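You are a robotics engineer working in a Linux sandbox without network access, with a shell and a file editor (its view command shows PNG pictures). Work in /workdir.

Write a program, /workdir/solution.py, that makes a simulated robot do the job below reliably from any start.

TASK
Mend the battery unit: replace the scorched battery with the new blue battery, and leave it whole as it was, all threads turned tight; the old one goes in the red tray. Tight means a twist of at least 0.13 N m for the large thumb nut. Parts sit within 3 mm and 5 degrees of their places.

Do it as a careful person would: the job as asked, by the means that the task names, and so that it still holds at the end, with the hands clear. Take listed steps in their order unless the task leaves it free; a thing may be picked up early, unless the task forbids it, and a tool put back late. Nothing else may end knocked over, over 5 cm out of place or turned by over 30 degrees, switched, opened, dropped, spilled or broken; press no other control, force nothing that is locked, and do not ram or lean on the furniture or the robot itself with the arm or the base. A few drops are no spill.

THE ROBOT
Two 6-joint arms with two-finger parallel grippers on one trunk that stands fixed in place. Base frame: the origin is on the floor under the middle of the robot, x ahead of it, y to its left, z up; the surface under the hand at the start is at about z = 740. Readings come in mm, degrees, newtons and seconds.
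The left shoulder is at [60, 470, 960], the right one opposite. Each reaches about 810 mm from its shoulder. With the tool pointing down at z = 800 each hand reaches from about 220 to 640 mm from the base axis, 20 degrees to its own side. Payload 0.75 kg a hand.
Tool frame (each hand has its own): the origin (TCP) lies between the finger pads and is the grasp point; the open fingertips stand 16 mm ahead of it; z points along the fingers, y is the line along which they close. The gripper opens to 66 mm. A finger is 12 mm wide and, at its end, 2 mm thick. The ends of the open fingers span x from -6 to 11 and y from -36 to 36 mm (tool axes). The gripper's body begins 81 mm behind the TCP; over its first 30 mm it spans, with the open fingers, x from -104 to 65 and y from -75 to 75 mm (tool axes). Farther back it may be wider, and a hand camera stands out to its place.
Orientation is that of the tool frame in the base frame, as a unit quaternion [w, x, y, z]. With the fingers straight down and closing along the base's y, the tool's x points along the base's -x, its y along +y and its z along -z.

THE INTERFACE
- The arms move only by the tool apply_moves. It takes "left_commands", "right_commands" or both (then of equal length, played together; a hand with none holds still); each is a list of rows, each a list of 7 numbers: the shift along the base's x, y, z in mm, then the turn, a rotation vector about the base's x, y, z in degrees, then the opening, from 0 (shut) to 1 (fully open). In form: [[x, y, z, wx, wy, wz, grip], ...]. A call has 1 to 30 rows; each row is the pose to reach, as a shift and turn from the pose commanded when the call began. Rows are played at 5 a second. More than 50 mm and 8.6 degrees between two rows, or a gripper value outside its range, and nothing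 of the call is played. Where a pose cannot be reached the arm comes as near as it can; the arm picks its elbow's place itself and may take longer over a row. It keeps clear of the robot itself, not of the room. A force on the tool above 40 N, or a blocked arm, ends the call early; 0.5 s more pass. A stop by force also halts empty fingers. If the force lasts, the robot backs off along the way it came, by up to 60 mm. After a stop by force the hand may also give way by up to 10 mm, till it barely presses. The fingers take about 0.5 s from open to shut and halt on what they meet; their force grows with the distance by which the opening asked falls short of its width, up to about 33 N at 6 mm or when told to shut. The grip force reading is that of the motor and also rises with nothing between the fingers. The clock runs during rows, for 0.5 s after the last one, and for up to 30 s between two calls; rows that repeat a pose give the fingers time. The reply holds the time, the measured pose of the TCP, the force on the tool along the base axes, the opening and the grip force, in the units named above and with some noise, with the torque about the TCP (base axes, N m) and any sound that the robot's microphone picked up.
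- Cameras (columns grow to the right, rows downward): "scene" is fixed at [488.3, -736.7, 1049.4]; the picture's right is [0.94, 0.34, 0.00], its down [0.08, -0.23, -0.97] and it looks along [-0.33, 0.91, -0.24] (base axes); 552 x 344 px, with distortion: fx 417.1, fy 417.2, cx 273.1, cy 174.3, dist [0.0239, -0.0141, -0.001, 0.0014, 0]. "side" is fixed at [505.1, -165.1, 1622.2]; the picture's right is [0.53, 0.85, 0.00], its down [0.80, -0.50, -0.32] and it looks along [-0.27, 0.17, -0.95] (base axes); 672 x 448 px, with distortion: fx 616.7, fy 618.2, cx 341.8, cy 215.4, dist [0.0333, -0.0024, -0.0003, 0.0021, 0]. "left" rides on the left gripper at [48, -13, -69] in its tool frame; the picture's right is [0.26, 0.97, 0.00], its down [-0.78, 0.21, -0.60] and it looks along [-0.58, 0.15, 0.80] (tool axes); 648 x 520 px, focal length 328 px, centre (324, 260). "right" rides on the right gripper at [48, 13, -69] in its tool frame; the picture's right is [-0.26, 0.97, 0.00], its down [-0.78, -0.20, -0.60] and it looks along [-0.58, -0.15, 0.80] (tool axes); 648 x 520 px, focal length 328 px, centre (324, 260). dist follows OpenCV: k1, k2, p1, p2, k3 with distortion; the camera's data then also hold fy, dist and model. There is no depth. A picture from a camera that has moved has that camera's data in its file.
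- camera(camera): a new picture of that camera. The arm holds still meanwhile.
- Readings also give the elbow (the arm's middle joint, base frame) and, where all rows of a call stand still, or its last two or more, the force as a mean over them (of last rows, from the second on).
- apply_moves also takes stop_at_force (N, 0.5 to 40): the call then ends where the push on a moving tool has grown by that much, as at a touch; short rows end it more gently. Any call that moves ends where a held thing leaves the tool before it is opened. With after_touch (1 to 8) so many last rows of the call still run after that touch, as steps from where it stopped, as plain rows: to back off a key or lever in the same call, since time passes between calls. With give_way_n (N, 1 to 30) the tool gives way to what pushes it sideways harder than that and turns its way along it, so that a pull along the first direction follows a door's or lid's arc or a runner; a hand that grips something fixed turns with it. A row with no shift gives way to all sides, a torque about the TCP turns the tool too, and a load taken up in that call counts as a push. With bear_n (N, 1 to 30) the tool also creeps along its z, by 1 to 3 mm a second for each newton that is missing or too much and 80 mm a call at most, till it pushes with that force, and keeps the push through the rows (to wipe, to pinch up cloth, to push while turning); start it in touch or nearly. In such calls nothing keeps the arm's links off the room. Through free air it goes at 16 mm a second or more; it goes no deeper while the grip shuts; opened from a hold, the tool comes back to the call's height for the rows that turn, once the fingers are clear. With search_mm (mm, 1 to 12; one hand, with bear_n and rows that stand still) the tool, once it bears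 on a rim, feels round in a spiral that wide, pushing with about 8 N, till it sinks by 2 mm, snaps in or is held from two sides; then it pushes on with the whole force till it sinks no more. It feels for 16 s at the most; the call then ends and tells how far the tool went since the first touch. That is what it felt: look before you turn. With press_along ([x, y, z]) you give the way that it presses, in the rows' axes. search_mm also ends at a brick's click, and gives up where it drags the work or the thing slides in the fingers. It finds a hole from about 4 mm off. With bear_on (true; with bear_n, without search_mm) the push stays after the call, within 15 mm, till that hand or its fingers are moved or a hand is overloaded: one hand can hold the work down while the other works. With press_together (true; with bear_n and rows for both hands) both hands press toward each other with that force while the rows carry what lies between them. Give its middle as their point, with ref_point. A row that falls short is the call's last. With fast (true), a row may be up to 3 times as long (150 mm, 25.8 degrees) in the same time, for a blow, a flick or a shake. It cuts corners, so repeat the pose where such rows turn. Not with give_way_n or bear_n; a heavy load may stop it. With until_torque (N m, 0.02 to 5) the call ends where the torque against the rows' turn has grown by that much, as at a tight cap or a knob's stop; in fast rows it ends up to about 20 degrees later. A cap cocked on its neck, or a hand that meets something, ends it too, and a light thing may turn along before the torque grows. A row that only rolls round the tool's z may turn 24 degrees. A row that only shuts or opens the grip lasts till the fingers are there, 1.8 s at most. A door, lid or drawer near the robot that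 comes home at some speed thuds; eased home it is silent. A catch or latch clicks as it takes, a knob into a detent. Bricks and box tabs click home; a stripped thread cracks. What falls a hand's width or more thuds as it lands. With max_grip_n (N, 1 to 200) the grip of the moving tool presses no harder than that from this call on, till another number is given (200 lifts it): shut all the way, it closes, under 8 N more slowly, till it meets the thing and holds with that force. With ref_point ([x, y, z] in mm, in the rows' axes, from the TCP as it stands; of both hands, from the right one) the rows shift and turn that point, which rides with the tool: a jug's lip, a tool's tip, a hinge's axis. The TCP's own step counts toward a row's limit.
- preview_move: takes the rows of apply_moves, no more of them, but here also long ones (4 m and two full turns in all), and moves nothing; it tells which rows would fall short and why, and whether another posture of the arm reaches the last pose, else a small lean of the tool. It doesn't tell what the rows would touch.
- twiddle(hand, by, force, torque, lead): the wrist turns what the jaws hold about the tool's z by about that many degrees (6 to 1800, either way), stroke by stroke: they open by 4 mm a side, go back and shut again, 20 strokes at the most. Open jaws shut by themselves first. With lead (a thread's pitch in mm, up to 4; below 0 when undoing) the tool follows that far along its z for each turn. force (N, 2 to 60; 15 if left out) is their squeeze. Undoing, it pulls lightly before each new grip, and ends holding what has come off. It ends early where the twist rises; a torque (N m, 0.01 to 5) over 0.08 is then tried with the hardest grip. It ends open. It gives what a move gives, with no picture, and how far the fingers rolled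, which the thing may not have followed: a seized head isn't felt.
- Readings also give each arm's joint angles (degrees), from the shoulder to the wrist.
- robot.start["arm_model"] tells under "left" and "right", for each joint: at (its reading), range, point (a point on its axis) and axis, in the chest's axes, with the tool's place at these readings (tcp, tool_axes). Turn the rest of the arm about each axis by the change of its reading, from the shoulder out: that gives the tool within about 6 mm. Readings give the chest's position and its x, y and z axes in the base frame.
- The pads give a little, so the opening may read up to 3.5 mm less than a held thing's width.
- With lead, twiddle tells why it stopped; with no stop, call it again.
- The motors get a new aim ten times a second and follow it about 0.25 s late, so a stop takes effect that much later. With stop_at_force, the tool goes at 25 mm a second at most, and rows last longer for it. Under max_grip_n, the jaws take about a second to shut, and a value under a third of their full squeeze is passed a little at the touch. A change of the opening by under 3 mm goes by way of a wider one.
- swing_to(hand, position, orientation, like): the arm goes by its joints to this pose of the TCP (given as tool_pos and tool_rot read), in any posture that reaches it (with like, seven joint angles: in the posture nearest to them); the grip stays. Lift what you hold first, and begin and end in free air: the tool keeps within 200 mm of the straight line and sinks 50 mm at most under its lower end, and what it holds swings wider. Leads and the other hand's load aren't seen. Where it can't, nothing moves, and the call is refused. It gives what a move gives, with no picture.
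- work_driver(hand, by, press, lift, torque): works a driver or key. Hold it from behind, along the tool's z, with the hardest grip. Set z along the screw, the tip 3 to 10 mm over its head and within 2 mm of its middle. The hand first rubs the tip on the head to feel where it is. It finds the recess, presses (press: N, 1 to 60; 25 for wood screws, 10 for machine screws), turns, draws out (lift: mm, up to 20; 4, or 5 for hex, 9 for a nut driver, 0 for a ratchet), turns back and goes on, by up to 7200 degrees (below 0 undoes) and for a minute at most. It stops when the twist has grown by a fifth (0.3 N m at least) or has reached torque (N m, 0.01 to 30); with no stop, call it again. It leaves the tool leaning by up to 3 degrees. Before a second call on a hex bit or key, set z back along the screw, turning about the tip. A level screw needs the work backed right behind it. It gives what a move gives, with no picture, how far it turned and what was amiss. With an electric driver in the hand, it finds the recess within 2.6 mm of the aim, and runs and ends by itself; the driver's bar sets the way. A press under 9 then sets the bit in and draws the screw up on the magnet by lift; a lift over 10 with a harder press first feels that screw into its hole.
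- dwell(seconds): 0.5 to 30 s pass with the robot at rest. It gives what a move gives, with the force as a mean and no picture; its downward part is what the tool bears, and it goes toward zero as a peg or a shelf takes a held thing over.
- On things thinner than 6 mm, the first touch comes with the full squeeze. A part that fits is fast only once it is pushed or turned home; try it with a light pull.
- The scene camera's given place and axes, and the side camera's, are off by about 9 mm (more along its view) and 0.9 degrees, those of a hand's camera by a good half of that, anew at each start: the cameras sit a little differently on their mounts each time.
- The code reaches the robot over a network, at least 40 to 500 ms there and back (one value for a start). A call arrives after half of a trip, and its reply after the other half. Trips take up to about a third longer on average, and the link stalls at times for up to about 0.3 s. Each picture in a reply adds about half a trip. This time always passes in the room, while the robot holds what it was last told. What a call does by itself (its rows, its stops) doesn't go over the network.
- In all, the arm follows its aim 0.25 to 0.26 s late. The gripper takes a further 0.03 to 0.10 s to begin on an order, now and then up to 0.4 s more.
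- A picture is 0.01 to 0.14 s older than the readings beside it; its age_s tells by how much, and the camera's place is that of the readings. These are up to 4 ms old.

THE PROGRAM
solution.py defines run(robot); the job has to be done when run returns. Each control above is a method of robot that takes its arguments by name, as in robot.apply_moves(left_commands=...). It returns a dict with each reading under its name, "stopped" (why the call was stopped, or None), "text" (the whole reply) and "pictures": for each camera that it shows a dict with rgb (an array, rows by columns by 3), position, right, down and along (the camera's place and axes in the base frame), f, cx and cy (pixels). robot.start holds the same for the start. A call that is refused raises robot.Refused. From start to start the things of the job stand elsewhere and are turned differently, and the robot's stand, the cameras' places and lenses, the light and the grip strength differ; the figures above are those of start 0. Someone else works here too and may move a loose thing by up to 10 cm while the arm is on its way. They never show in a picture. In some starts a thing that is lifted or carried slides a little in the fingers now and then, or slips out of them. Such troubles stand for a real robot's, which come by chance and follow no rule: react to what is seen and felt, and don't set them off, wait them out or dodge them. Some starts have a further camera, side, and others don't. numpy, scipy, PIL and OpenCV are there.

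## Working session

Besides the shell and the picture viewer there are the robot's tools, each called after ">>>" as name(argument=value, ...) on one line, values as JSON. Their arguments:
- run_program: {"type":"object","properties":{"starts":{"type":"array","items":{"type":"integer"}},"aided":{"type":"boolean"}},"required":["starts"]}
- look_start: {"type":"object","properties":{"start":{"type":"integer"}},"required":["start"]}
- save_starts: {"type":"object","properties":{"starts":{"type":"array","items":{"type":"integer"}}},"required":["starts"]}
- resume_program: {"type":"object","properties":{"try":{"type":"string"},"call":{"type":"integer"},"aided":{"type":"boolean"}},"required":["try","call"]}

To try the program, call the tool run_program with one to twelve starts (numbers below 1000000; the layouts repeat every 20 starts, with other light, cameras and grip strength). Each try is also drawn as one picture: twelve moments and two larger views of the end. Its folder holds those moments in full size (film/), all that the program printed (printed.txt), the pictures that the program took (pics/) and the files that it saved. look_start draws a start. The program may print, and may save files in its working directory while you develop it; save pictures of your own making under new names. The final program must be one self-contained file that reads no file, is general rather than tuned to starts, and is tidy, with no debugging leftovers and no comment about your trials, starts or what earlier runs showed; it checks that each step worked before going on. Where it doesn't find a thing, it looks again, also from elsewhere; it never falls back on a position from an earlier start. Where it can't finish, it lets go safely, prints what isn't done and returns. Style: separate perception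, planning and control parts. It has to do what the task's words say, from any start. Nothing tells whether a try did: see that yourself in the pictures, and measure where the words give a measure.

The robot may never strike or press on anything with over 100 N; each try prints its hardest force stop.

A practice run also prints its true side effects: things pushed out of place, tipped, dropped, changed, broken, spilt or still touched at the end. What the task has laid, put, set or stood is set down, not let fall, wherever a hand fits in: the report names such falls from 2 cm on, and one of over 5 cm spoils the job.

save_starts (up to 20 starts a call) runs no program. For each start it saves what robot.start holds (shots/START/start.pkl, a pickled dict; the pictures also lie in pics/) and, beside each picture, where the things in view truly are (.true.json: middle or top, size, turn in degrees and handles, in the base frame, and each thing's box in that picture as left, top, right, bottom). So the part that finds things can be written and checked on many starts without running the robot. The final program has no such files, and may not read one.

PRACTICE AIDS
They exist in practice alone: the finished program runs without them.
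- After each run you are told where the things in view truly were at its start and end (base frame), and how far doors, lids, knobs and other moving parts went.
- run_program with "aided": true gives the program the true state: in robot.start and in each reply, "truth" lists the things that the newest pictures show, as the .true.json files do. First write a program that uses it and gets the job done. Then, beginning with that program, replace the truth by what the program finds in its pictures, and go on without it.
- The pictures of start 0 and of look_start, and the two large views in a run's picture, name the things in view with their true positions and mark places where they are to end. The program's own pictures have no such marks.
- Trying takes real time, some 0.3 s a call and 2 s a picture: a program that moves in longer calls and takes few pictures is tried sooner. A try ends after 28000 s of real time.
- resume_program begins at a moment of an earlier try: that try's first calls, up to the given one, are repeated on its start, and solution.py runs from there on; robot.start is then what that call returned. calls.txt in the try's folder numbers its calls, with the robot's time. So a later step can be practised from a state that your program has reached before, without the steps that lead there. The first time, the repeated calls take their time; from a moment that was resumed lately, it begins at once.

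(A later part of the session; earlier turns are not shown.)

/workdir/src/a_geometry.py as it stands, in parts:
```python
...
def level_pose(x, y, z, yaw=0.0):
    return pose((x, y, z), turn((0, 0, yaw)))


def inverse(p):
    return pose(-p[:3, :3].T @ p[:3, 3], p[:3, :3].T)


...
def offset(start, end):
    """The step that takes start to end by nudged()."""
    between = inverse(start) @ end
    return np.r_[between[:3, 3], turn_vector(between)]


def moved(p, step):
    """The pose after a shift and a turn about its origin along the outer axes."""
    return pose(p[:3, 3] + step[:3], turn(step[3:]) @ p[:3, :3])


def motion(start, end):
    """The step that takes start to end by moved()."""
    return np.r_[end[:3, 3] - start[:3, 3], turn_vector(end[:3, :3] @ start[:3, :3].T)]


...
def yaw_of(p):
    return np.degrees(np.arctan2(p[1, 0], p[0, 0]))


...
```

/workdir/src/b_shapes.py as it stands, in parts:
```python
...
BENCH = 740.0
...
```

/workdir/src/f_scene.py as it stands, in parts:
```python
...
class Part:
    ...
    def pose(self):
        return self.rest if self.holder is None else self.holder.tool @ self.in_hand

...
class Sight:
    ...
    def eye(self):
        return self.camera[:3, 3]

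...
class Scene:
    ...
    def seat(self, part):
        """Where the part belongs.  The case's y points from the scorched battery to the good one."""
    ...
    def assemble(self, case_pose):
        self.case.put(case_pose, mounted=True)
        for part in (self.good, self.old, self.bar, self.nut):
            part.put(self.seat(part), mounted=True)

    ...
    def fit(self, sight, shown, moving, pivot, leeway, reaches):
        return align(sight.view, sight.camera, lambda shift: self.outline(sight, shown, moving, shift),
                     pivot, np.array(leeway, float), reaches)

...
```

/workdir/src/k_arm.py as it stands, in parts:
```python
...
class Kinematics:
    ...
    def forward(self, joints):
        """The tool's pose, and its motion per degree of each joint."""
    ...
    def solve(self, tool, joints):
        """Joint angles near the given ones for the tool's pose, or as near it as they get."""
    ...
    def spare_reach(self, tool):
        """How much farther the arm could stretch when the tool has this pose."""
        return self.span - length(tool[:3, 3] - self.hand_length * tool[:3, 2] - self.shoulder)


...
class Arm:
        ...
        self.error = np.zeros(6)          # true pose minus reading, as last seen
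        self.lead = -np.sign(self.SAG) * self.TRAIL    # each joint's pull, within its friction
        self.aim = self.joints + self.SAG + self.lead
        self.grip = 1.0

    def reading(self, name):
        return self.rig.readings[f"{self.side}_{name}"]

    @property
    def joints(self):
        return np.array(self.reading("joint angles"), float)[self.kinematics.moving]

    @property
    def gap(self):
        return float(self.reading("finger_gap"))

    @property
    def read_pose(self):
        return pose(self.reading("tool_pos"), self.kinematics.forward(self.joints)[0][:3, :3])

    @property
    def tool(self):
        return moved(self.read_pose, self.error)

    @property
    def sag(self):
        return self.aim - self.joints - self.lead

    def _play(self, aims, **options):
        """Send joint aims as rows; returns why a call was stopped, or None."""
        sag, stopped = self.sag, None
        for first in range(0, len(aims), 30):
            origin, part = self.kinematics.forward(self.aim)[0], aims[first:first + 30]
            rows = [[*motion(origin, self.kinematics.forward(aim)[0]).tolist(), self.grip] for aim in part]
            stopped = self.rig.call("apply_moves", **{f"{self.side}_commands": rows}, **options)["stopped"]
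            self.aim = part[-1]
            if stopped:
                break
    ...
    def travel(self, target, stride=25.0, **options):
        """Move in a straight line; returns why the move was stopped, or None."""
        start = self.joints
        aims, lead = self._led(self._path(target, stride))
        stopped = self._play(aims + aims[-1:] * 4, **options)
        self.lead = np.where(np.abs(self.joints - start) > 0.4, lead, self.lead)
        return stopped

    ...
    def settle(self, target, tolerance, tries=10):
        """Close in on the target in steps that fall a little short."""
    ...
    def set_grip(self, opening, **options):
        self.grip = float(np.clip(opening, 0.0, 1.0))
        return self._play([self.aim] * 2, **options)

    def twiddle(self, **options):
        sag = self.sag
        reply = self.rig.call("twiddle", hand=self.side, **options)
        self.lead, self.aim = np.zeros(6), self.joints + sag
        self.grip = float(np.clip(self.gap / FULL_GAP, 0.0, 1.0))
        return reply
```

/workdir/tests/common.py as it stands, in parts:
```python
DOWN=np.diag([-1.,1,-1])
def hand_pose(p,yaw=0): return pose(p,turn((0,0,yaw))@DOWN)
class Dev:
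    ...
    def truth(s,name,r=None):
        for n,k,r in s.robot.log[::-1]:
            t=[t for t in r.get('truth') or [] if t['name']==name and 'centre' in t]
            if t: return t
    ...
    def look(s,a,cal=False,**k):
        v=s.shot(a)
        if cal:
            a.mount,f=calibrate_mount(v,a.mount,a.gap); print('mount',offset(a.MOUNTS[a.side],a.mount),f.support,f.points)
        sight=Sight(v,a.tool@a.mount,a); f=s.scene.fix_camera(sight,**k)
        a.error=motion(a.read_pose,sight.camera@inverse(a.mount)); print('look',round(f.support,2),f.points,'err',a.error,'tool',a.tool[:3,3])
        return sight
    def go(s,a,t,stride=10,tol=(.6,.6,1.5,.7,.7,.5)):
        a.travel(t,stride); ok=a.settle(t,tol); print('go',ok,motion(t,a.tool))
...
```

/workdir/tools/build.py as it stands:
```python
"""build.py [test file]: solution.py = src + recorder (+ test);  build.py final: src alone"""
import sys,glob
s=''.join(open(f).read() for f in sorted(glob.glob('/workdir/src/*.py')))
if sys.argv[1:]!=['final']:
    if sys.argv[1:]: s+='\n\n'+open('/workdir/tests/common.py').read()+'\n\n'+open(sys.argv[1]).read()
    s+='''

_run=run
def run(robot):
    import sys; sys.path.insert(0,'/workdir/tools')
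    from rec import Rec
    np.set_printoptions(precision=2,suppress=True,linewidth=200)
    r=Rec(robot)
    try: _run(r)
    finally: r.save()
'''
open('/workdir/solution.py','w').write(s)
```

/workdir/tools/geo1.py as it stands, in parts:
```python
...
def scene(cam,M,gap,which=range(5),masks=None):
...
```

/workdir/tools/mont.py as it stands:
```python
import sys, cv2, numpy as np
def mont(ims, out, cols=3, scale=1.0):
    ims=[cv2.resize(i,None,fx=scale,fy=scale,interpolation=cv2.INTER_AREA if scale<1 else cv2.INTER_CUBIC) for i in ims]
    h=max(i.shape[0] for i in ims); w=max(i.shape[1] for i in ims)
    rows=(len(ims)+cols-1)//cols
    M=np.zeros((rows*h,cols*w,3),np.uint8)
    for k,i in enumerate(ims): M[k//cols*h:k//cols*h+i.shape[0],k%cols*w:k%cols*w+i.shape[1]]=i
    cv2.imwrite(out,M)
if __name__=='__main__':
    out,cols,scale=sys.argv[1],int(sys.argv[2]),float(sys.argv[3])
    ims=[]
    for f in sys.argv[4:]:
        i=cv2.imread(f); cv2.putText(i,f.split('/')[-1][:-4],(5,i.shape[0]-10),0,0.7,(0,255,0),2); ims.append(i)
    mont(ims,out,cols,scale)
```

>>> run_program(starts=[0], aided=true)

```text
start 0: the program ran to its end; ended at 262 s after 30 calls; force stops 0; side effects: bu nut is still touched; picture: runs/010_start0/film.png
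truly, at the start (base frame, mm): blue battery middle [415.0, 44.0, 763.0], turned -90.0 degrees; blue battery middle [423.0, 148.0, 749.0], turned -24.0 degrees; yellow clamp bar middle [415.0, 10.0, 778.0], turned -90.0 degrees; large thumb nut middle [415.0, 10.0, 789.0], turned -90.0 degrees; scorched battery middle [415.0, -24.0, 763.0], turned -90.0 degrees; red tray top [347.0, -196.0, 744.0], turned -94.0 degrees; battery unit case middle [415.0, 10.0, 765.0], turned -90.0 degrees; insulating tape middle [545.0, 90.0, 749.0], turned -90.0 degrees; small screw middle [599.0, 179.0, 756.0], turned 70.0 degrees; small screw middle [611.0, 222.0, 756.0], turned -24.0 degrees; steel parts dish middle [620.0, 200.0, 761.0], turned -90.0 degrees; small screw middle [631.0, 190.0, 756.0], turned 23.0 degrees; red tray middle [347.0, -196.0, 753.0], turned -94.0 degrees; tester's TEST key middle [574.0, 357.0, 764.0], slid to -0.0 (shut 0.0, open 2.0); cell tester's contact clip middle [565.0, 383.0, 770.0], turned to -0.0 degrees (shut 0.0, open 100.0); cell tester middle [595.0, 380.0, 754.0], turned -96.0 degrees
truly, at the end (base frame, mm): blue battery middle [405.0, 45.0, 763.0], turned -77.0 degrees; blue battery middle [423.0, 148.0, 749.0], turned -24.0 degrees; yellow clamp bar middle [412.0, 12.0, 778.0], turned -78.0 degrees; large thumb nut middle [412.0, 11.0, 789.0], turned 67.0 degrees; scorched battery middle [419.0, -22.0, 763.0], turned -77.0 degrees; red tray top [347.0, -196.0, 744.0], turned -94.0 degrees; battery unit case middle [412.0, 11.0, 765.0], turned -78.0 degrees; insulating tape middle [545.0, 90.0, 749.0], turned -90.0 degrees; red tray middle [347.0, -196.0, 753.0], turned -94.0 degrees; small screw middle [599.0, 179.0, 756.0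], turned 70.0 degrees; parts bin middle [640.0, -50.0, 802.0], turned -90.0 degrees; steel parts dish middle [620.0, 200.0, 761.0], turned -90.0 degrees; red lead middle [365.0, -410.0, 743.0]; small screw middle [631.0, 190.0, 756.0], turned 23.0 degrees; small screw middle [611.0, 222.0, 756.0], turned -24.0 degrees; red plug middle [451.0, -360.0, 746.0], turned -90.0 degrees
truly, parts that move: tester's TEST key slides from 0 (shut) to 2 (open) mm: -0 at the start, -0 to -0 on the way, -0 at the end; cell tester's contact clip turns from 0 (shut) to 100 (open) degrees: -0 at the start, -0 to -0 on the way, -0 at the end
l [410.87  12.35 782.58]
[{'name': 'large thumb nut', 'centre': [411.0, 11.0, 789.0], 'size': [24.0, 24.0, 12.0], 'yaw': 79.0, 'tilt': 0, 'foot_top_z': [783.0, 795.0]}]
   >> the arm has no room for the strokes ['time_s: 166.4', 'left_tool_pos: [409.3, 15.2, 782.7]', 'left_wrist_force: [6.4, -6.5, 1.4]', 'left_mean force: [6.57, -6.95, 1.03]', 'left_ft_torque: [0.19, 0.3, -0.29]', 'left_finger_gap: 31.9', 'left_gripper_force: 33.0', 'fingers rolled: -2.0', 'strokes: 3', 'stopped: the arm has no room for the strokes']
look 0.18 48 err [ 0.67 -2.25 -1.02 -0.02 -0.67  4.31] tool [409.97  12.95 781.68]
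[{'name': 'large thumb nut', 'centre': [411.0, 11.0, 789.0], 'size': [24.0, 24.0, 12.0], 'yaw': 82.0, 'tilt': 0, 'foot_top_z': [783.0, 795.0]}]
   >> the arm has no room for the strokes ['time_s: 191.5', 'left_tool_pos: [409.2, 15.0, 782.9]', 'left_wrist_force: [10.6, -12.5, 0.1]', 'left_ft_torque: [0.29, 0.1, -0.28]', 'left_finger_gap: 33.6', 'left_gripper_force: 17.1', 'fingers rolled: -3.0', 'strokes: 3', 'stopped: the arm has no room for the strokes']
look 0.13 34 err [ 0.67 -2.25 -1.02 -0.02 -0.67  4.31] tool [409.87  12.75 781.88]
[{'name': 'large thumb nut', 'centre': [410.0, 11.0, 789.0], 'size': [24.0, 24.0, 12.0], 'yaw': 82.0, 'tilt': 0, 'foot_top_z': [783.0, 795.0]}]
   >> the force on the tool changed by as much as was asked; the commanded pose is now the measured one ['time_s: 233.6', 'left_tool_pos: [408.3, 19.4, 806.0]', 'left_wrist_force: [9.2, -11.9, -2.2]', 'left_ft_torque: [0.12, 0.02, 0.0]', 'left_finger_gap: 65.9', 'left_gripper_force: 0.1', 'stopped: the force on the tool changed by as much as was asked; the commanded pose is now the measured one', 'fingers rolled: -1.0', 'strokes: 1']
look 0.14 51 err [ 0.67 -2.25 -1.02 -0.02 -0.67  4.31] tool [408.97  17.15 804.98]
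[{'name': 'large thumb nut', 'centre': [412.0, 12.0, 789.0], 'size': [24.0, 24.0, 12.0], 'yaw': 84.0, 'tilt': 0, 'foot_top_z': [783.0, 795.0]}]
   >> the arm has no room for the strokes ['time_s: 261.5', 'left_tool_pos: [406.9, 27.5, 803.4]', 'left_wrist_force: [2.9, -2.8, 2.3]', 'left_ft_torque: [0.31, 0.04, -0.09]', 'left_finger_gap: 17.5', 'left_gripper_force: 19.4', 'fingers rolled: -3.0', 'strokes: 3', 'stopped: the arm has no room for the strokes']
look 0.17 43 err [ 0.67 -2.25 -1.02 -0.02 -0.67  4.31] tool [407.57  25.25 802.38]
[{'name': 'large thumb nut', 'centre': [412.0, 11.0, 789.0], 'size': [24.0, 24.0, 12.0], 'yaw': 67.0, 'tilt': 0, 'foot_top_z': [783.0, 795.0]}]
```

```bash
cd /workdir; cut -c1-600 runs/010_start0/printed.txt | head -24; cd runs/010_start0/pics; ls *.png; python3 /workdir/tools/mont.py /workdir/view/a.jpg 3 0.9 $(ls *.png | grep -v '^000' | sed -n '2,7p')
```

```text
mount [-3.55 -1.19  1.7  -0.19  0.11  0.21] 0.9895833333333334 95
look 0.96 477 err [-1.12 -0.82 -0.74  0.05 -0.21 -2.86] tool [394.48   8.78 901.36]
mount [-3.66 -1.3   1.72 -0.28  0.17  0.21] 0.9270833333333334 89
look 0.97 424 err [-0.92 -0.57 -0.85 -0.11 -0.19 -2.89] tool [414.78  10.03 835.95]
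go True [ 0.48  0.23 -1.15  0.26  0.27  0.09]
look 0.95 365 err [-0.81 -0.18 -1.14 -0.11 -0.23 -2.87] tool [415.59  10.62 817.56]
go True [ 0.09 -0.48 -0.74 -0.53  0.14  0.11]
look 0.92 320 err [-0.91 -0.06 -1.02 -0.14 -0.38 -2.9 ] tool [414.99   9.64 800.88]
   >> the force on the tool changed by as much as was asked; the commanded pose is now the measured one ['time_s: 75.4', 'left_tool_pos: [414.3, 10.7, 803.4]', 'left_wrist_force: [2.9, -3.7, -2.2]', 'left_ft_torque: [-0.25, -0.18, -0.01]', 'left_finger_gap: 65.9', 'left_gripper_force: 0.1', 'stopped: the force on the tool changed by as much as was asked; the commanded pose is now the measured one', 'fingers rolled: -100.0', 'strokes: 2']
look 0.66 277 err [ 0.67 -2.25 -1.02 -0.02 -0.67  4.31] tool [414.97   8.45 802.38]
[{'name': 'large thumb nut', 'centre': [414.0, 11.0, 789.0], 'size': [24.0, 24.0, 12.0], 'yaw': 1.0, 'tilt': 0, 'foot_top_z': [783.0, 795.0]}]
   >> the arm has no room for the strokes ['time_s: 133.4', 'left_tool_pos: [410.2, 14.6, 783.6]', 'left_wrist_force: [5.7, -8.3, 0.9]', 'left_ft_torque: [0.34, 0.12, -0.32]', 'left_finger_gap: 33.6', 'left_gripper_force: 17.9', 'fingers rolled: -64.0', 'strokes: 4', 'stopped: the arm has no room for the strokes']
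look 0.15 42 err [ 0.67 -2.25 -1.02 -0.02 -0.67  4.31] tool [410.87  12.35 782.58]
[{'name': 'large thumb nut', 'centre': [411.0, 11.0, 789.0], 'size': [24.0, 24.0, 12.0], 'yaw': 79.0, 'tilt': 0, 'foot_top_z': [783.0, 795.0]}]
   >> the arm has no room for the strokes ['time_s: 166.4', 'left_tool_pos: [409.3, 15.2, 782.7]', 'left_wrist_force: [6.4, -6.5, 1.4]', 'left_mean force: [6.57, -6.95, 1.03]', 'left_ft_torque: [0.19, 0.3, -0.29]', 'left_finger_gap: 31.9', 'left_gripper_force: 33.0', 'fingers rolled: -2.0', 'strokes: 3', 'stopped: the arm has no room for the strokes']
look 0.18 48 err [ 0.67 -2.25 -1.02 -0.02 -0.67  4.31] tool [409.97  12.95 781.68]
[{'name': 'large thumb nut', 'centre': [411.0, 11.0, 789.0], 'size': [24.0, 24.0, 12.0], 'yaw': 82.0, 'tilt': 0, 'foot_top_z': [783.0, 795.0]}]
   >> the arm has no room for the strokes ['time_s: 191.5', 'left_tool_pos: [409.2, 15.0, 782.9]', 'left_wrist_force: [10.6, -12.5, 0.1]', 'left_ft_torque: [0.29, 0.1, -0.28]', 'left_finger_gap: 33.6', 'left_gripper_force: 17.1', 'fingers rolled: -3.0', 'strokes: 3', 'stopped: the arm has no room for the strokes']
look 0.13 34 err [ 0.67 -2.25 -1.02 -0.02 -0.67  4.31] tool [409.87  12.75 781.88]
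[{'name': 'large thumb nut', 'centre': [410.0, 11.0, 789.0], 'size': [24.0, 24.0, 12.0], 'yaw': 82.0, 'tilt': 0, 'foot_top_z': [783.0, 795.0]}]
   >> the force on the tool changed by as much as was asked; the commanded pose is now the measured one ['time_s: 233.6', 'left_tool_pos: [408.3, 19.4, 806.0]', 'left_wrist_force: [9.2, -11.9, -2.2]', 'left_ft_torque: [0.12, 0.02, 0.0]', 'left_finger_gap: 65.9', 'left_gripper_force: 0.1', 'stopped: the force on the tool changed by as much as was asked; the commanded pose is now the measured one', 'fingers rolled: -1.0', 'strokes: 1']
look 0.14 51 err [ 0.67 -2.25 -1.02 -0.02 -0.67  4.31] tool [408.97  17.15 804.98]
[{'name': 'large thumb nut', 'centre': [412.0, 12.0, 789.0], 'size': [24.0, 24.0, 12.0], 'yaw': 84.0, 'tilt': 0, 'foot_top_z': [783.0, 795.0]}]
   >> the arm has no room for the strokes ['time_s: 261.5', 'left_tool_pos: [406.9, 27.5, 803.4]', 'left_wrist_force: [2.9, -2.8, 2.3]', 'left_ft_torque: [0.31, 0.04, -0.09]', 'left_finger_gap: 17.5', 'left_gripper_force: 19.4', 'fingers rolled: -3.0', 'strokes: 3', 'stopped: the arm has no room for the strokes']
000_left.png
000_right.png
000_scene.png
000_side.png
004_left.png
006_left.png
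013_left.png
023_left.png
026_left.png
029_left.png
032_left.png
035_left.png
038_left.png
041_left.png
```

View /workdir/view/a.jpg

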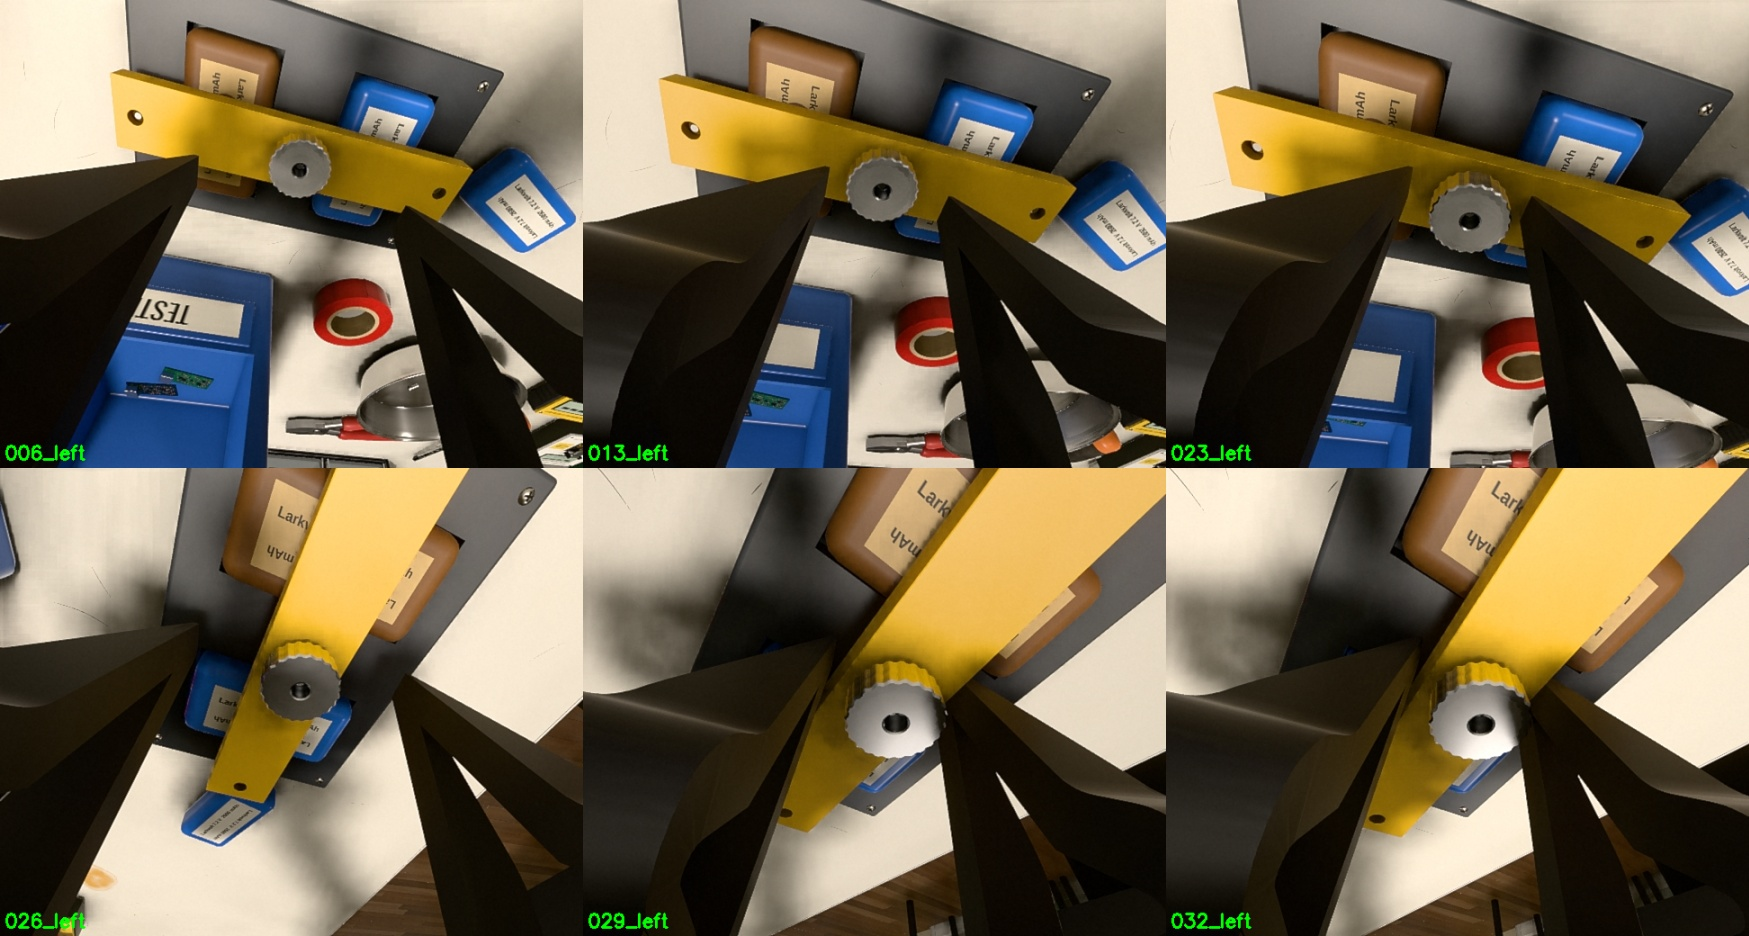

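```bash
cd /workdir; python3 - <<'E'
s=open('src/k_arm.py').read()
i=s.index('    def twiddle(')
s=s[:i]+'''    @property
    def roll_sense(self):
        """+1 where the last joint turns the tool anticlockwise, seen from above."""
        return np.sign(self.kinematics.forward(self.joints)[1][5, 5])

    @property
    def roll_angle(self):
        return self.roll_sense * self.joints[5]

    def roll(self, angle, stride=8.0, **options):
        """Turn the last joint alone, anticlockwise seen from above."""
        count = int(abs(angle) / stride) + 1
        step = np.eye(6)[5] * self.roll_sense * angle / count
        return self._play([self.aim + step * min(n + 1, count) for n in range(count + 2)], **options)

    def push(self, shift, rows=4, **options):
        """Shift the aim, whether or not the tool can follow."""
        k = self.kinematics
        origin = k.forward(self.aim)[0]
        aims = [k.solve(pose(np.array(shift) * (n + 1) / rows) @ origin, self.aim) for n in range(rows)]
        return self._play(aims + aims[-1:] * 3, **options)
'''
open('src/k_arm.py','w').write(s)
s=open('tests/common.py').read()
s=s.replace("""        a.error=motion(a.read_pose,sight.camera@inverse(a.mount)); print('look',round(f.support,2),f.points,'err',a.error,'tool',a.tool[:3,3])
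""","""        e=motion(a.read_pose,sight.camera@inverse(a.mount))
        if not cal:
            keep=np.array([0,0,1,1,1,0]); true=moved(a.read_pose,e); e=e*keep+a.error*(1-keep)
            S=moved(a.read_pose,e)@inverse(true); sight.camera=S@sight.camera
            c=S@s.scene.case.pose; S=level_pose(c[0,3],c[1,3],BENCH,yaw_of(c))@inverse(s.scene.case.pose)
            for p in s.scene.parts:
                if p.mounted: p.rest=S@p.rest
        a.error=e; c=s.scene.case.pose; print('look',round(f.support,2),f.points,'err',a.error,'tool-case',a.tool[:3,3]-c[:3,3],'case',c[:2,3],round(yaw_of(c),1))
""")
s+='''    def st(s,tag=''):
        a=s.a; print('   ',tag,'pos',a.tool[:3,3],'roll %.1f'%a.roll_angle,'lag %.2f'%(a.aim-a.joints)[5],'F',a.reading('wrist_force'),'T',a.reading('ft_torque'),'gap',a.gap,a.reading('gripper_force'),s.rig.readings['stopped'] or '',[l for l in s.rig.readings['text'].split('\\n') if 'sound' in l or 'heard' in l] or '')
    def tr(s,*names):
        print('    truth',[(t['centre'],t['yaw'],t['tilt']) for n in names for t in s.truth(n)])
'''
open('tests/common.py','w').write(s)
E
cat > tests/t3.py <<'E'
def run(robot):
    d=Dev(robot); sc=d.scene
    c=d.truth('battery unit case')[0]['centre']; sc.assemble(level_pose(c[0],c[1],BENCH))
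    n=sc.nut.pose[:3,3]
    h=max(d.A,key=lambda h:d.A[h].kinematics.spare_reach(pose(n,DOWN))); a=d.a=d.A[h]; o=d.A['left' if h=='right' else 'right']
    o.travel(hand_pose((330,330*(1 if h=='right' else -1),1000)))
    a.travel(hand_pose(n+(-20,0,110))); d.look(a,True,leeway=(10,10,10,4,4,4),reaches=(24,16,12,8,6,4,3,2))
    a.travel(hand_pose(n+(0,0,45))); d.look(a,True)
    a.set_grip(38/66); a.roll(-160-a.roll_angle,20); d.look(a)
    for i in range(11):
        n=sc.nut.pose[:3,3]
        t=hand_pose(n+(0,0,12.5),yaw_of(a.tool)+180)
        if i==0: d.go(a,t,4)
        else: a.settle(t,(1,1,2,1,1,1))
        d.st('at'); a.set_grip(0,max_grip_n=15); d.st('shut')
        if i==0:
            a.push((0,0,-6)); d.st('push')
            for k in range(10): a.roll(2); d.st()
            for k in range(3): a.roll(8); d.st()
            a.push((0,0,6)); d.st('unpush')
        a.roll(160-a.roll_angle,20); d.st('rolled')
        a.set_grip(38/66); d.st('open'); a.roll(-160-a.roll_angle,20)
        s=d.look(a); f=sc.fit(s,[sc.nut],[sc.nut],sc.nut.pose,(1,1,2,1,1,.01),(6,4,3,2)); sc.nut.rest=f.shift@sc.nut.rest
        print('nut',round(f.support,2),offset(sc.seat(sc.nut),sc.nut.pose)); d.tr('large thumb nut','battery unit case')
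E
python3 tools/build.py tests/t3.py
```

```text
(no output)
```

>>> run_program(starts=[0], aided=true)

```text
start 0: the program ran to its end; ended at 279 s after 127 calls; force stops 0; side effects: none; picture: runs/011_start0/film.png
truly, at the start (base frame, mm): blue battery middle [415.0, 44.0, 763.0], turned -90.0 degrees; blue battery middle [423.0, 148.0, 749.0], turned -24.0 degrees; yellow clamp bar middle [415.0, 10.0, 778.0], turned -90.0 degrees; large thumb nut middle [415.0, 10.0, 789.0], turned -90.0 degrees; scorched battery middle [415.0, -24.0, 763.0], turned -90.0 degrees; red tray top [347.0, -196.0, 744.0], turned -94.0 degrees; battery unit case middle [415.0, 10.0, 765.0], turned -90.0 degrees; insulating tape middle [545.0, 90.0, 749.0], turned -90.0 degrees; small screw middle [599.0, 179.0, 756.0], turned 70.0 degrees; small screw middle [611.0, 222.0, 756.0], turned -24.0 degrees; steel parts dish middle [620.0, 200.0, 761.0], turned -90.0 degrees; small screw middle [631.0, 190.0, 756.0], turned 23.0 degrees; red tray middle [347.0, -196.0, 753.0], turned -94.0 degrees; tester's TEST key middle [574.0, 357.0, 764.0], slid to -0.0 (shut 0.0, open 2.0); cell tester's contact clip middle [565.0, 383.0, 770.0], turned to -0.0 degrees (shut 0.0, open 100.0); cell tester middle [595.0, 380.0, 754.0], turned -96.0 degrees
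truly, at the end (base frame, mm): blue battery middle [450.0, -43.0, 763.0], turned 89.0 degrees; blue battery middle [423.0, 148.0, 749.0], turned -24.0 degrees; yellow clamp bar middle [451.0, -11.0, 778.0], turned 89.0 degrees; large thumb nut middle [450.0, -10.0, 792.0], turned -171.0 degrees; scorched battery middle [451.0, 23.0, 763.0], turned 89.0 degrees; red tray top [347.0, -196.0, 744.0], turned -94.0 degrees; battery unit case middle [450.0, -10.0, 765.0], turned 89.0 degrees; insulating tape middle [545.0, 90.0, 749.0], turned -90.0 degrees; red tray middle [347.0, -196.0, 753.0], turned -94.0 degrees; parts bin middle [640.0, -50.0, 802.0], turned -90.0 degrees; small screw middle [599.0, 179.0, 756.0], turned 70.0 degrees; red lead middle [365.0, -410.0, 743.0]; steel parts dish middle [620.0, 200.0, 761.0], turned -90.0 degrees; small screw middle [631.0, 190.0, 756.0], turned 23.0 degrees; small screw middle [611.0, 222.0, 756.0], turned -24.0 degrees; red plug middle [451.0, -360.0, 746.0], turned -90.0 degrees
truly, parts that move: tester's TEST key slides from 0 (shut) to 2 (open) mm: -0 at the start, -0 to -0 on the way, -0 at the end; cell tester's contact clip turns from 0 (shut) to 100 (open) degrees: -0 at the start, -0 to -0 on the way, -0 at the end
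4.29] roll 159.8 lag 0.01 F [7.3, -10.1, -0.8] T [0.24, 0.16, 0.0] gap 0.0 16.3  
    open pos [409.99  13.23 794.29] roll 159.9 lag -0.09 F [5.8, -8.2, 0.4] T [0.17, 0.27, 0.02] gap 38.0 0.1  
look 0.05 17 err [-0.91 -0.57 -0.61  0.13 -0.42 -2.92] tool-case [-1.32  3.68 56.69] case [413.72  10.15] 0.3
nut 0.06 [ 1.25  0.63 -1.44  0.05  0.19  0.  ]
    truth [([449.0, -9.0, 792.0], -8.0, 0), ([449.0, -9.0, 765.0], 90.0, 0)]
    at pos [415.49  11.33 801.49] roll -159.9 lag -0.19 F [-4.9, 5.8, 0.9] T [0.22, 0.21, 0.01] gap 38.0 0.1  
    shut pos [415.59  11.03 801.49] roll -159.9 lag -0.19 F [-5.6, 7.5, 1.1] T [0.18, 0.18, 0.02] gap 0.0 19.5  
    rolled pos [415.79  10.83 800.39] roll 159.7 lag 0.11 F [-5.3, 5.8, -0.1] T [-0.19, 0.0, 0.03] gap 0.0 19.3  
    open pos [415.79  10.83 800.39] roll 159.7 lag 0.11 F [6.2, -7.4, 0.1] T [0.25, 0.19, -0.03] gap 38.0 0.0  
look 0.06 23 err [-0.91 -0.57 -0.61  0.13 -0.42 -2.92] tool-case [ 3.08 -0.02 63.89] case [413.72  10.15] 0.3
nut 0.08 [ 1.25  0.66 -1.51  0.04  0.18  0.  ]
    truth [([449.0, -9.0, 792.0], 76.0, 0), ([449.0, -9.0, 765.0], 90.0, 0)]
    at pos [415.79  10.73 800.49] roll -159.8 lag -0.08 F [-4.0, 6.2, 0.6] T [-0.17, -0.24, -0.03] gap 38.0 0.1  
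    shut pos [413.99  10.73 799.69] roll -159.8 lag -0.08 F [-5.7, 7.1, 0.2] T [-0.09, -0.25, 0.01] gap 0.0 18.8  
    rolled pos [412.79  13.53 793.19] roll 159.9 lag 0.02 F [4.5, -5.0, -1.4] T [0.26, 0.14, -0.05] gap 0.0 18.9  
    open pos [410.39  12.03 793.39] roll 160.0 lag -0.08 F [4.7, -6.8, -1.3] T [0.19, 0.16, 0.01] gap 38.0 0.1  
look 0.06 19 err [-0.91 -0.57 -0.61  0.13 -0.42 -2.92] tool-case [-0.42  0.08 61.39] case [413.72  10.15] 0.3
nut 0.06 [ 1.25  0.71 -1.45  0.04  0.18  0.  ]
    truth [([450.0, -9.0, 792.0], 121.0, 0), ([450.0, -9.0, 765.0], 90.0, 0)]
    at pos [414.59  10.83 799.49] roll -160.0 lag 0.20 F [3.3, -3.5, 0.1] T [0.07, 0.15, 0.02] gap 38.0 0.0  
    shut pos [414.89  11.23 801.59] roll -159.6 lag -0.20 F [-7.4, 9.9, 0.4] T [-0.2, -0.03, -0.03] gap 0.0 19.1  
    rolled pos [415.99  11.03 801.09] roll 159.9 lag -0.10 F [-11.7, 15.4, 1.0] T [-0.25, -0.03, 0.02] gap 0.0 19.6  
    open pos [415.69  10.63 801.19] roll 160.0 lag -0.20 F [-12.0, 16.3, 1.5] T [-0.25, -0.05, 0.0] gap 38.0 0.0  
look 0.06 21 err [-0.91 -0.57 -0.61  0.13 -0.42 -2.92] tool-case [ 1.48  0.88 61.59] case [413.72  10.15] 0.3
nut 0.08 [ 1.59  0.77 -2.13  0.03  0.23  0.  ]
    truth [([450.0, -10.0, 792.0], -171.0, 0), ([450.0, -10.0, 765.0], 89.0, 0)]
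```

```bash
cd /workdir; cut -c1-220 runs/011_start0/printed.txt
```

```text
mount [-3.55 -1.19  1.7  -0.19  0.11  0.21] 0.9895833333333334 95
look 0.96 460 err [-1.11 -0.77 -0.8   0.08 -0.22 -2.76] tool-case [-20.71  -0.97 161.1 ] case [415.  10.] 0.0
mount [-3.64 -1.29  1.73 -0.27  0.15  0.2 ] 0.90625 87
look 0.97 416 err [-0.91 -0.57 -0.88 -0.01 -0.22 -2.92] tool-case [ 0.09  0.23 96.62] case [415.  10.] 0.0
look 0.96 377 err [-0.91 -0.57 -0.91  0.01 -0.56 -2.92] tool-case [ 3.28  0.97 93.99] case [414.01   9.96] -0.2
go False [ 0.08 -1.43  1.49 -0.46 -0.02  0.13]
    at pos [414.09   8.53 802.99] roll -159.6 lag 0.01 F [-6.6, 9.2, 0.3] T [-0.12, -0.05, -0.01] gap 38.0 0.0  
    shut pos [415.59   9.13 802.79] roll -159.3 lag -0.29 F [-9.6, 13.7, 0.7] T [-0.36, -0.05, 0.06] gap 22.4 16.2  
    push pos [415.79   8.93 802.59] roll -159.3 lag -0.30 F [1.9, -2.6, 6.6] T [0.24, 0.26, 0.08] gap 22.2 15.6  
     pos [415.99   8.83 802.59] roll -158.1 lag 0.50 F [-4.2, 5.3, 6.7] T [0.3, 0.02, -0.05] gap 22.2 15.6  
     pos [416.49   8.73 802.39] roll -155.8 lag 0.20 F [0.2, 0.9, 6.7] T [0.36, 0.09, -0.05] gap 21.9 14.4  
     pos [416.89   8.63 801.69] roll -153.7 lag 0.10 F [4.9, -6.3, 6.6] T [0.36, 0.09, -0.04] gap 21.7 14.5  
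     pos [416.99   8.53 801.09] roll -151.9 lag 0.30 F [7.5, -10.1, 6.4] T [0.37, 0.14, -0.01] gap 21.7 13.9  
     pos [417.19   8.33 799.99] roll -149.9 lag 0.30 F [-8.6, 11.4, 1.0] T [-0.24, -0.19, -0.07] gap 21.7 13.7  
     pos [416.89   8.43 799.99] roll -148.0 lag 0.40 F [-9.4, 12.3, 0.1] T [-0.32, -0.27, -0.04] gap 21.7 13.1  
     pos [416.89   8.53 799.89] roll -146.1 lag 0.50 F [-7.1, 10.4, 0.5] T [-0.29, -0.25, -0.07] gap 21.7 13.3  
     pos [416.89   8.63 799.89] roll -143.8 lag 0.20 F [-9.0, 12.4, 0.6] T [-0.34, -0.26, -0.06] gap 21.7 13.4  
     pos [416.99   8.63 799.79] roll -142.2 lag 0.60 F [10.9, -13.6, 5.8] T [0.32, 0.07, -0.09] gap 21.7 13.4  
     pos [416.99   8.83 799.89] roll -140.0 lag 0.40 F [-8.3, 10.2, 0.8] T [-0.27, -0.22, -0.03] gap 21.7 13.3  
     pos [416.89   9.33 799.79] roll -132.2 lag 0.60 F [12.1, -14.1, 6.2] T [0.38, 0.14, -0.07] gap 21.7 13.5  
     pos [416.99   9.63 799.79] roll -124.1 lag 0.50 F [6.8, -7.6, 6.6] T [0.24, 0.0, -0.11] gap 21.7 13.4  
     pos [417.29   9.83 799.59] roll -116.3 lag 0.70 F [4.2, -4.0, 6.2] T [-0.01, -0.1, -0.02] gap 21.7 13.2  
    unpush pos [417.19  10.03 799.69] roll -116.0 lag 0.41 F [8.3, -9.1, 0.3] T [0.06, -0.02, -0.05] gap 21.7 13.1  
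    rolled pos [413.89   9.23 799.79] roll 160.1 lag 0.31 F [-8.1, 10.4, 0.0] T [-0.27, -0.15, -0.02] gap 21.7 13.8  
    open pos [413.69   9.93 799.99] roll 160.5 lag -0.09 F [-5.9, 6.2, -0.2] T [-0.28, -0.11, 0.01] gap 37.6 0.1  
look 0.75 271 err [-0.91 -0.57 -0.61  0.13 -0.42 -2.92] tool-case [ 0.38 -0.72 61.79] case [413.72  10.15] 0.3
nut 0.6 [ 0.11  0.05  0.33  0.06  0.03 -0.  ]
    truth [([415.0, 10.0, 789.0], -166.0, 0), ([415.0, 10.0, 765.0], -90.0, 0)]
    at pos [414.09   9.43 801.79] roll -160.0 lag -0.09 F [-9.9, 13.0, 0.1] T [-0.27, -0.11, 0.01] gap 37.6 0.0  
    shut pos [414.99   9.23 802.59] roll -160.0 lag -0.09 F [-9.2, 11.7, 0.7] T [-0.17, -0.36, 0.02] gap 23.2 12.7  
    rolled pos [414.19   9.23 801.89] roll 159.7 lag 0.21 F [0.6, -0.9, 4.2] T [0.2, 0.3, -0.06] gap 23.2 12.8  
    open pos [414.89   8.33 801.79] roll 160.1 lag -0.19 F [6.3, -8.3, 0.4] T [0.23, 0.22, 0.01] gap 38.2 0.1  
look 0.07 23 err [-0.91 -0.57 -0.61  0.13 -0.42 -2.92] tool-case [ 1.28 -1.92 63.49] case [413.72  10.15] 0.3
nut 0.02 [-0.22  0.31  1.66  0.07  0.03  0.  ]
    truth [([417.0, 16.0, 790.0], -31.0, 0), ([417.0, 16.0, 765.0], 104.0, 0)]
    at pos [412.79   9.93 802.79] roll -159.8 lag -0.09 F [2.9, -3.6, 2.6] T [0.17, 0.24, 0.0] gap 38.2 0.0  
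    shut pos [417.09  14.13 802.39] roll -159.9 lag 0.01 F [-11.3, 15.9, 1.4] T [-0.25, -0.28, 0.02] gap 23.2 12.4  
    rolled pos [415.59  17.33 800.29] roll 159.9 lag 0.11 F [-11.0, 15.7, 4.6] T [-0.3, -0.05, -0.03] gap 21.7 15.1  
    open pos [413.29  11.73 799.89] roll 160.0 lag 0.01 F [2.5, -2.0, 2.0] T [0.3, 0.14, 0.0] gap 37.6 0.1  
look 0.12 33 err [-0.91 -0.57 -0.61  0.13 -0.42 -2.92] tool-case [28.98 24.28 62.69] case [413.72  10.15] 0.3
nut 0.0 [-0.22  0.31  1.66  0.07  0.03  0.  ]
    truth [([435.0, -2.0, 791.0], -78.0, 0), ([435.0, -2.0, 765.0], 100.0, 0)]
    at pos [414.79  10.03 806.09] roll -155.5 lag 0.06 F [-4.9, 6.6, -2.4] T [-0.25, -0.16, 0.0] gap 37.6 0.0  
    shut pos [415.29   9.53 807.49] roll -155.5 lag 0.06 F [10.6, -12.8, -1.3] T [0.31, 0.1, -0.03] gap 0.0 25.8  
    rolled pos [413.59   9.03 805.79] roll 159.9 lag 0.16 F [7.3, -10.0, -1.7] T [0.15, 0.28, -0.02] gap 0.0 25.9  
    open pos [413.59   9.03 805.99] roll 160.1 lag -0.04 F [6.8, -9.3, -1.4] T [0.15, 0.01, -0.05] gap 38.0 0.0  
look 0.03 10 err [-0.91 -0.57 -0.61  0.13 -0.42 -2.92] tool-case [-0.62 -2.02 74.09] case [413.72  10.15] 0.3
nut 0.04 [0.16 0.48 0.91 0.05 0.06 0.  ]
    truth [([444.0, -6.0, 791.0], 71.0, 0), ([444.0, -6.0, 765.0], 91.0, 0)]
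    at pos [414.29   9.73 804.39] roll -159.8 lag 0.02 F [1.5, -3.0, 1.9] T [-0.04, 0.11, 0.03] gap 38.0 0.1  
    shut pos [414.39  10.43 803.69] roll -159.9 lag 0.12 F [4.9, -5.3, 1.4] T [0.2, 0.27, 0.05] gap 0.0 19.1  
    rolled pos [413.49  13.13 799.89] roll 160.2 lag -0.08 F [-6.2, 8.6, -0.3] T [-0.07, -0.04, 0.02] gap 0.0 20.0  
    open pos [412.69  12.13 799.79] roll 160.2 lag -0.08 F [-5.8, 5.6, -0.4] T [-0.08, 0.0, 0.0] gap 38.0 0.0  
look 0.03 11 err [-0.91 -0.57 -0.61  0.13 -0.42 -2.92] tool-case [-0.72  0.88 63.69] case [413.72  10.15] 0.3
nut 0.06 [ 0.88  0.72 -0.65  0.03  0.12  0.  ]
    truth [([444.0, -6.0, 792.0], -139.0, 0), ([444.0, -6.0, 765.0], 91.0, 0)]
    at pos [414.79  11.03 801.39] roll -160.2 lag -0.02 F [-6.2, 7.5, 0.2] T [-0.31, -0.12, 0.03] gap 38.0 0.0  
    shut pos [414.89  11.63 799.39] roll -160.2 lag -0.02 F [4.8, -5.0, 0.1] T [0.13, 0.08, 0.01] gap 0.0 19.1  
    rolled pos [414.99  13.23 798.09] roll 160.0 lag -0.02 F [-9.6, 10.9, 0.1] T [-0.25, -0.18, -0.05] gap 0.0 19.0  
    open pos [409.39   9.33 798.49] roll 160.0 lag -0.02 F [-7.7, 6.8, -1.0] T [-0.08, -0.04, 0.02] gap 37.8 0.1  
look 0.06 20 err [-0.91 -0.57 -0.61  0.13 -0.42 -2.92] tool-case [ 1.98  1.58 62.79] case [413.72  10.15] 0.3
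nut 0.04 [0.37 0.68 0.34 0.04 0.02 0.  ]
    truth [([448.0, -8.0, 792.0], -47.0, 0), ([448.0, -8.0, 765.0], 90.0, 0)]
    at pos [414.89  11.03 801.39] roll -159.8 lag -0.21 F [0.5, -1.4, -0.2] T [0.1, -0.07, 0.03] gap 38.0 0.0  
    shut pos [414.09  12.03 798.29] roll -159.8 lag -0.21 F [0.0, -1.7, -1.6] T [-0.08, -0.02, -0.01] gap 0.0 8.1  
    rolled pos [412.69  13.73 794.59] roll 159.9 lag -0.11 F [-6.6, 7.0, -3.5] T [-0.28, -0.23, -0.01] gap 0.0 8.1  
    open pos [411.19  11.53 796.69] roll 159.9 lag -0.11 F [-7.7, 7.9, -1.2] T [-0.16, -0.15, 0.0] gap 37.8 0.1  
look 0.05 19 err [-0.91 -0.57 -0.61  0.13 -0.42 -2.92] tool-case [ 0.88  1.78 60.49] case [413.72  10.15] 0.3
nut 0.06 [ 0.73  0.59 -0.45  0.05  0.09  0.  ]
    truth [([449.0, -9.0, 792.0], -8.0, 0), ([449.0, -9.0, 765.0], 90.0, 0)]
    at pos [414.29  11.73 799.89] roll -159.9 lag -0.19 F [2.8, -4.4, 1.7] T [-0.13, 0.0, -0.01] gap 38.0 0.0  
    shut pos [413.09  12.83 799.29] roll -159.9 lag -0.19 F [-10.8, 13.6, 1.3] T [-0.11, -0.25, 0.01] gap 0.0 15.5  
    rolled pos [412.29  14.43 794.29] roll 159.8 lag 0.01 F [7.3, -10.1, -0.8] T [0.24, 0.16, 0.0] gap 0.0 16.3  
    open pos [409.99  13.23 794.29] roll 159.9 lag -0.09 F [5.8, -8.2, 0.4] T [0.17, 0.27, 0.02] gap 38.0 0.1  
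look 0.05 17 err [-0.91 -0.57 -0.61  0.13 -0.42 -2.92] tool-case [-1.32  3.68 56.69] case [413.72  10.15] 0.3
nut 0.06 [ 1.25  0.63 -1.44  0.05  0.19  0.  ]
    truth [([449.0, -9.0, 792.0], -8.0, 0), ([449.0, -9.0, 765.0], 90.0, 0)]
    at pos [415.49  11.33 801.49] roll -159.9 lag -0.19 F [-4.9, 5.8, 0.9] T [0.22, 0.21, 0.01] gap 38.0 0.1  
    shut pos [415.59  11.03 801.49] roll -159.9 lag -0.19 F [-5.6, 7.5, 1.1] T [0.18, 0.18, 0.02] gap 0.0 19.5  
    rolled pos [415.79  10.83 800.39] roll 159.7 lag 0.11 F [-5.3, 5.8, -0.1] T [-0.19, 0.0, 0.03] gap 0.0 19.3  
    open pos [415.79  10.83 800.39] roll 159.7 lag 0.11 F [6.2, -7.4, 0.1] T [0.25, 0.19, -0.03] gap 38.0 0.0  
look 0.06 23 err [-0.91 -0.57 -0.61  0.13 -0.42 -2.92] tool-case [ 3.08 -0.02 63.89] case [413.72  10.15] 0.3
nut 0.08 [ 1.25  0.66 -1.51  0.04  0.18  0.  ]
    truth [([449.0, -9.0, 792.0], 76.0, 0), ([449.0, -9.0, 765.0], 90.0, 0)]
    at pos [415.79  10.73 800.49] roll -159.8 lag -0.08 F [-4.0, 6.2, 0.6] T [-0.17, -0.24, -0.03] gap 38.0 0.1  
    shut pos [413.99  10.73 799.69] roll -159.8 lag -0.08 F [-5.7, 7.1, 0.2] T [-0.09, -0.25, 0.01] gap 0.0 18.8  
    rolled pos [412.79  13.53 793.19] roll 159.9 lag 0.02 F [4.5, -5.0, -1.4] T [0.26, 0.14, -0.05] gap 0.0 18.9  
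    open pos [410.39  12.03 793.39] roll 160.0 lag -0.08 F [4.7, -6.8, -1.3] T [0.19, 0.16, 0.01] gap 38.0 0.1  
look 0.06 19 err [-0.91 -0.57 -0.61  0.13 -0.42 -2.92] tool-case [-0.42  0.08 61.39] case [413.72  10.15] 0.3
nut 0.06 [ 1.25  0.71 -1.45  0.04  0.18  0.  ]
    truth [([450.0, -9.0, 792.0], 121.0, 0), ([450.0, -9.0, 765.0], 90.0, 0)]
    at pos [414.59  10.83 799.49] roll -160.0 lag 0.20 F [3.3, -3.5, 0.1] T [0.07, 0.15, 0.02] gap 38.0 0.0  
    shut pos [414.89  11.23 801.59] roll -159.6 lag -0.20 F [-7.4, 9.9, 0.4] T [-0.2, -0.03, -0.03] gap 0.0 19.1  
    rolled pos [415.99  11.03 801.09] roll 159.9 lag -0.10 F [-11.7, 15.4, 1.0] T [-0.25, -0.03, 0.02] gap 0.0 19.6  
    open pos [415.69  10.63 801.19] roll 160.0 lag -0.20 F [-12.0, 16.3, 1.5] T [-0.25, -0.05, 0.0] gap 38.0 0.0  
look 0.06 21 err [-0.91 -0.57 -0.61  0.13 -0.42 -2.92] tool-case [ 1.48  0.88 61.59] case [413.72  10.15] 0.3
nut 0.08 [ 1.59  0.77 -2.13  0.03  0.23  0.  ]
    truth [([450.0, -10.0, 792.0], -171.0, 0), ([450.0, -10.0, 765.0], 89.0, 0)]
```

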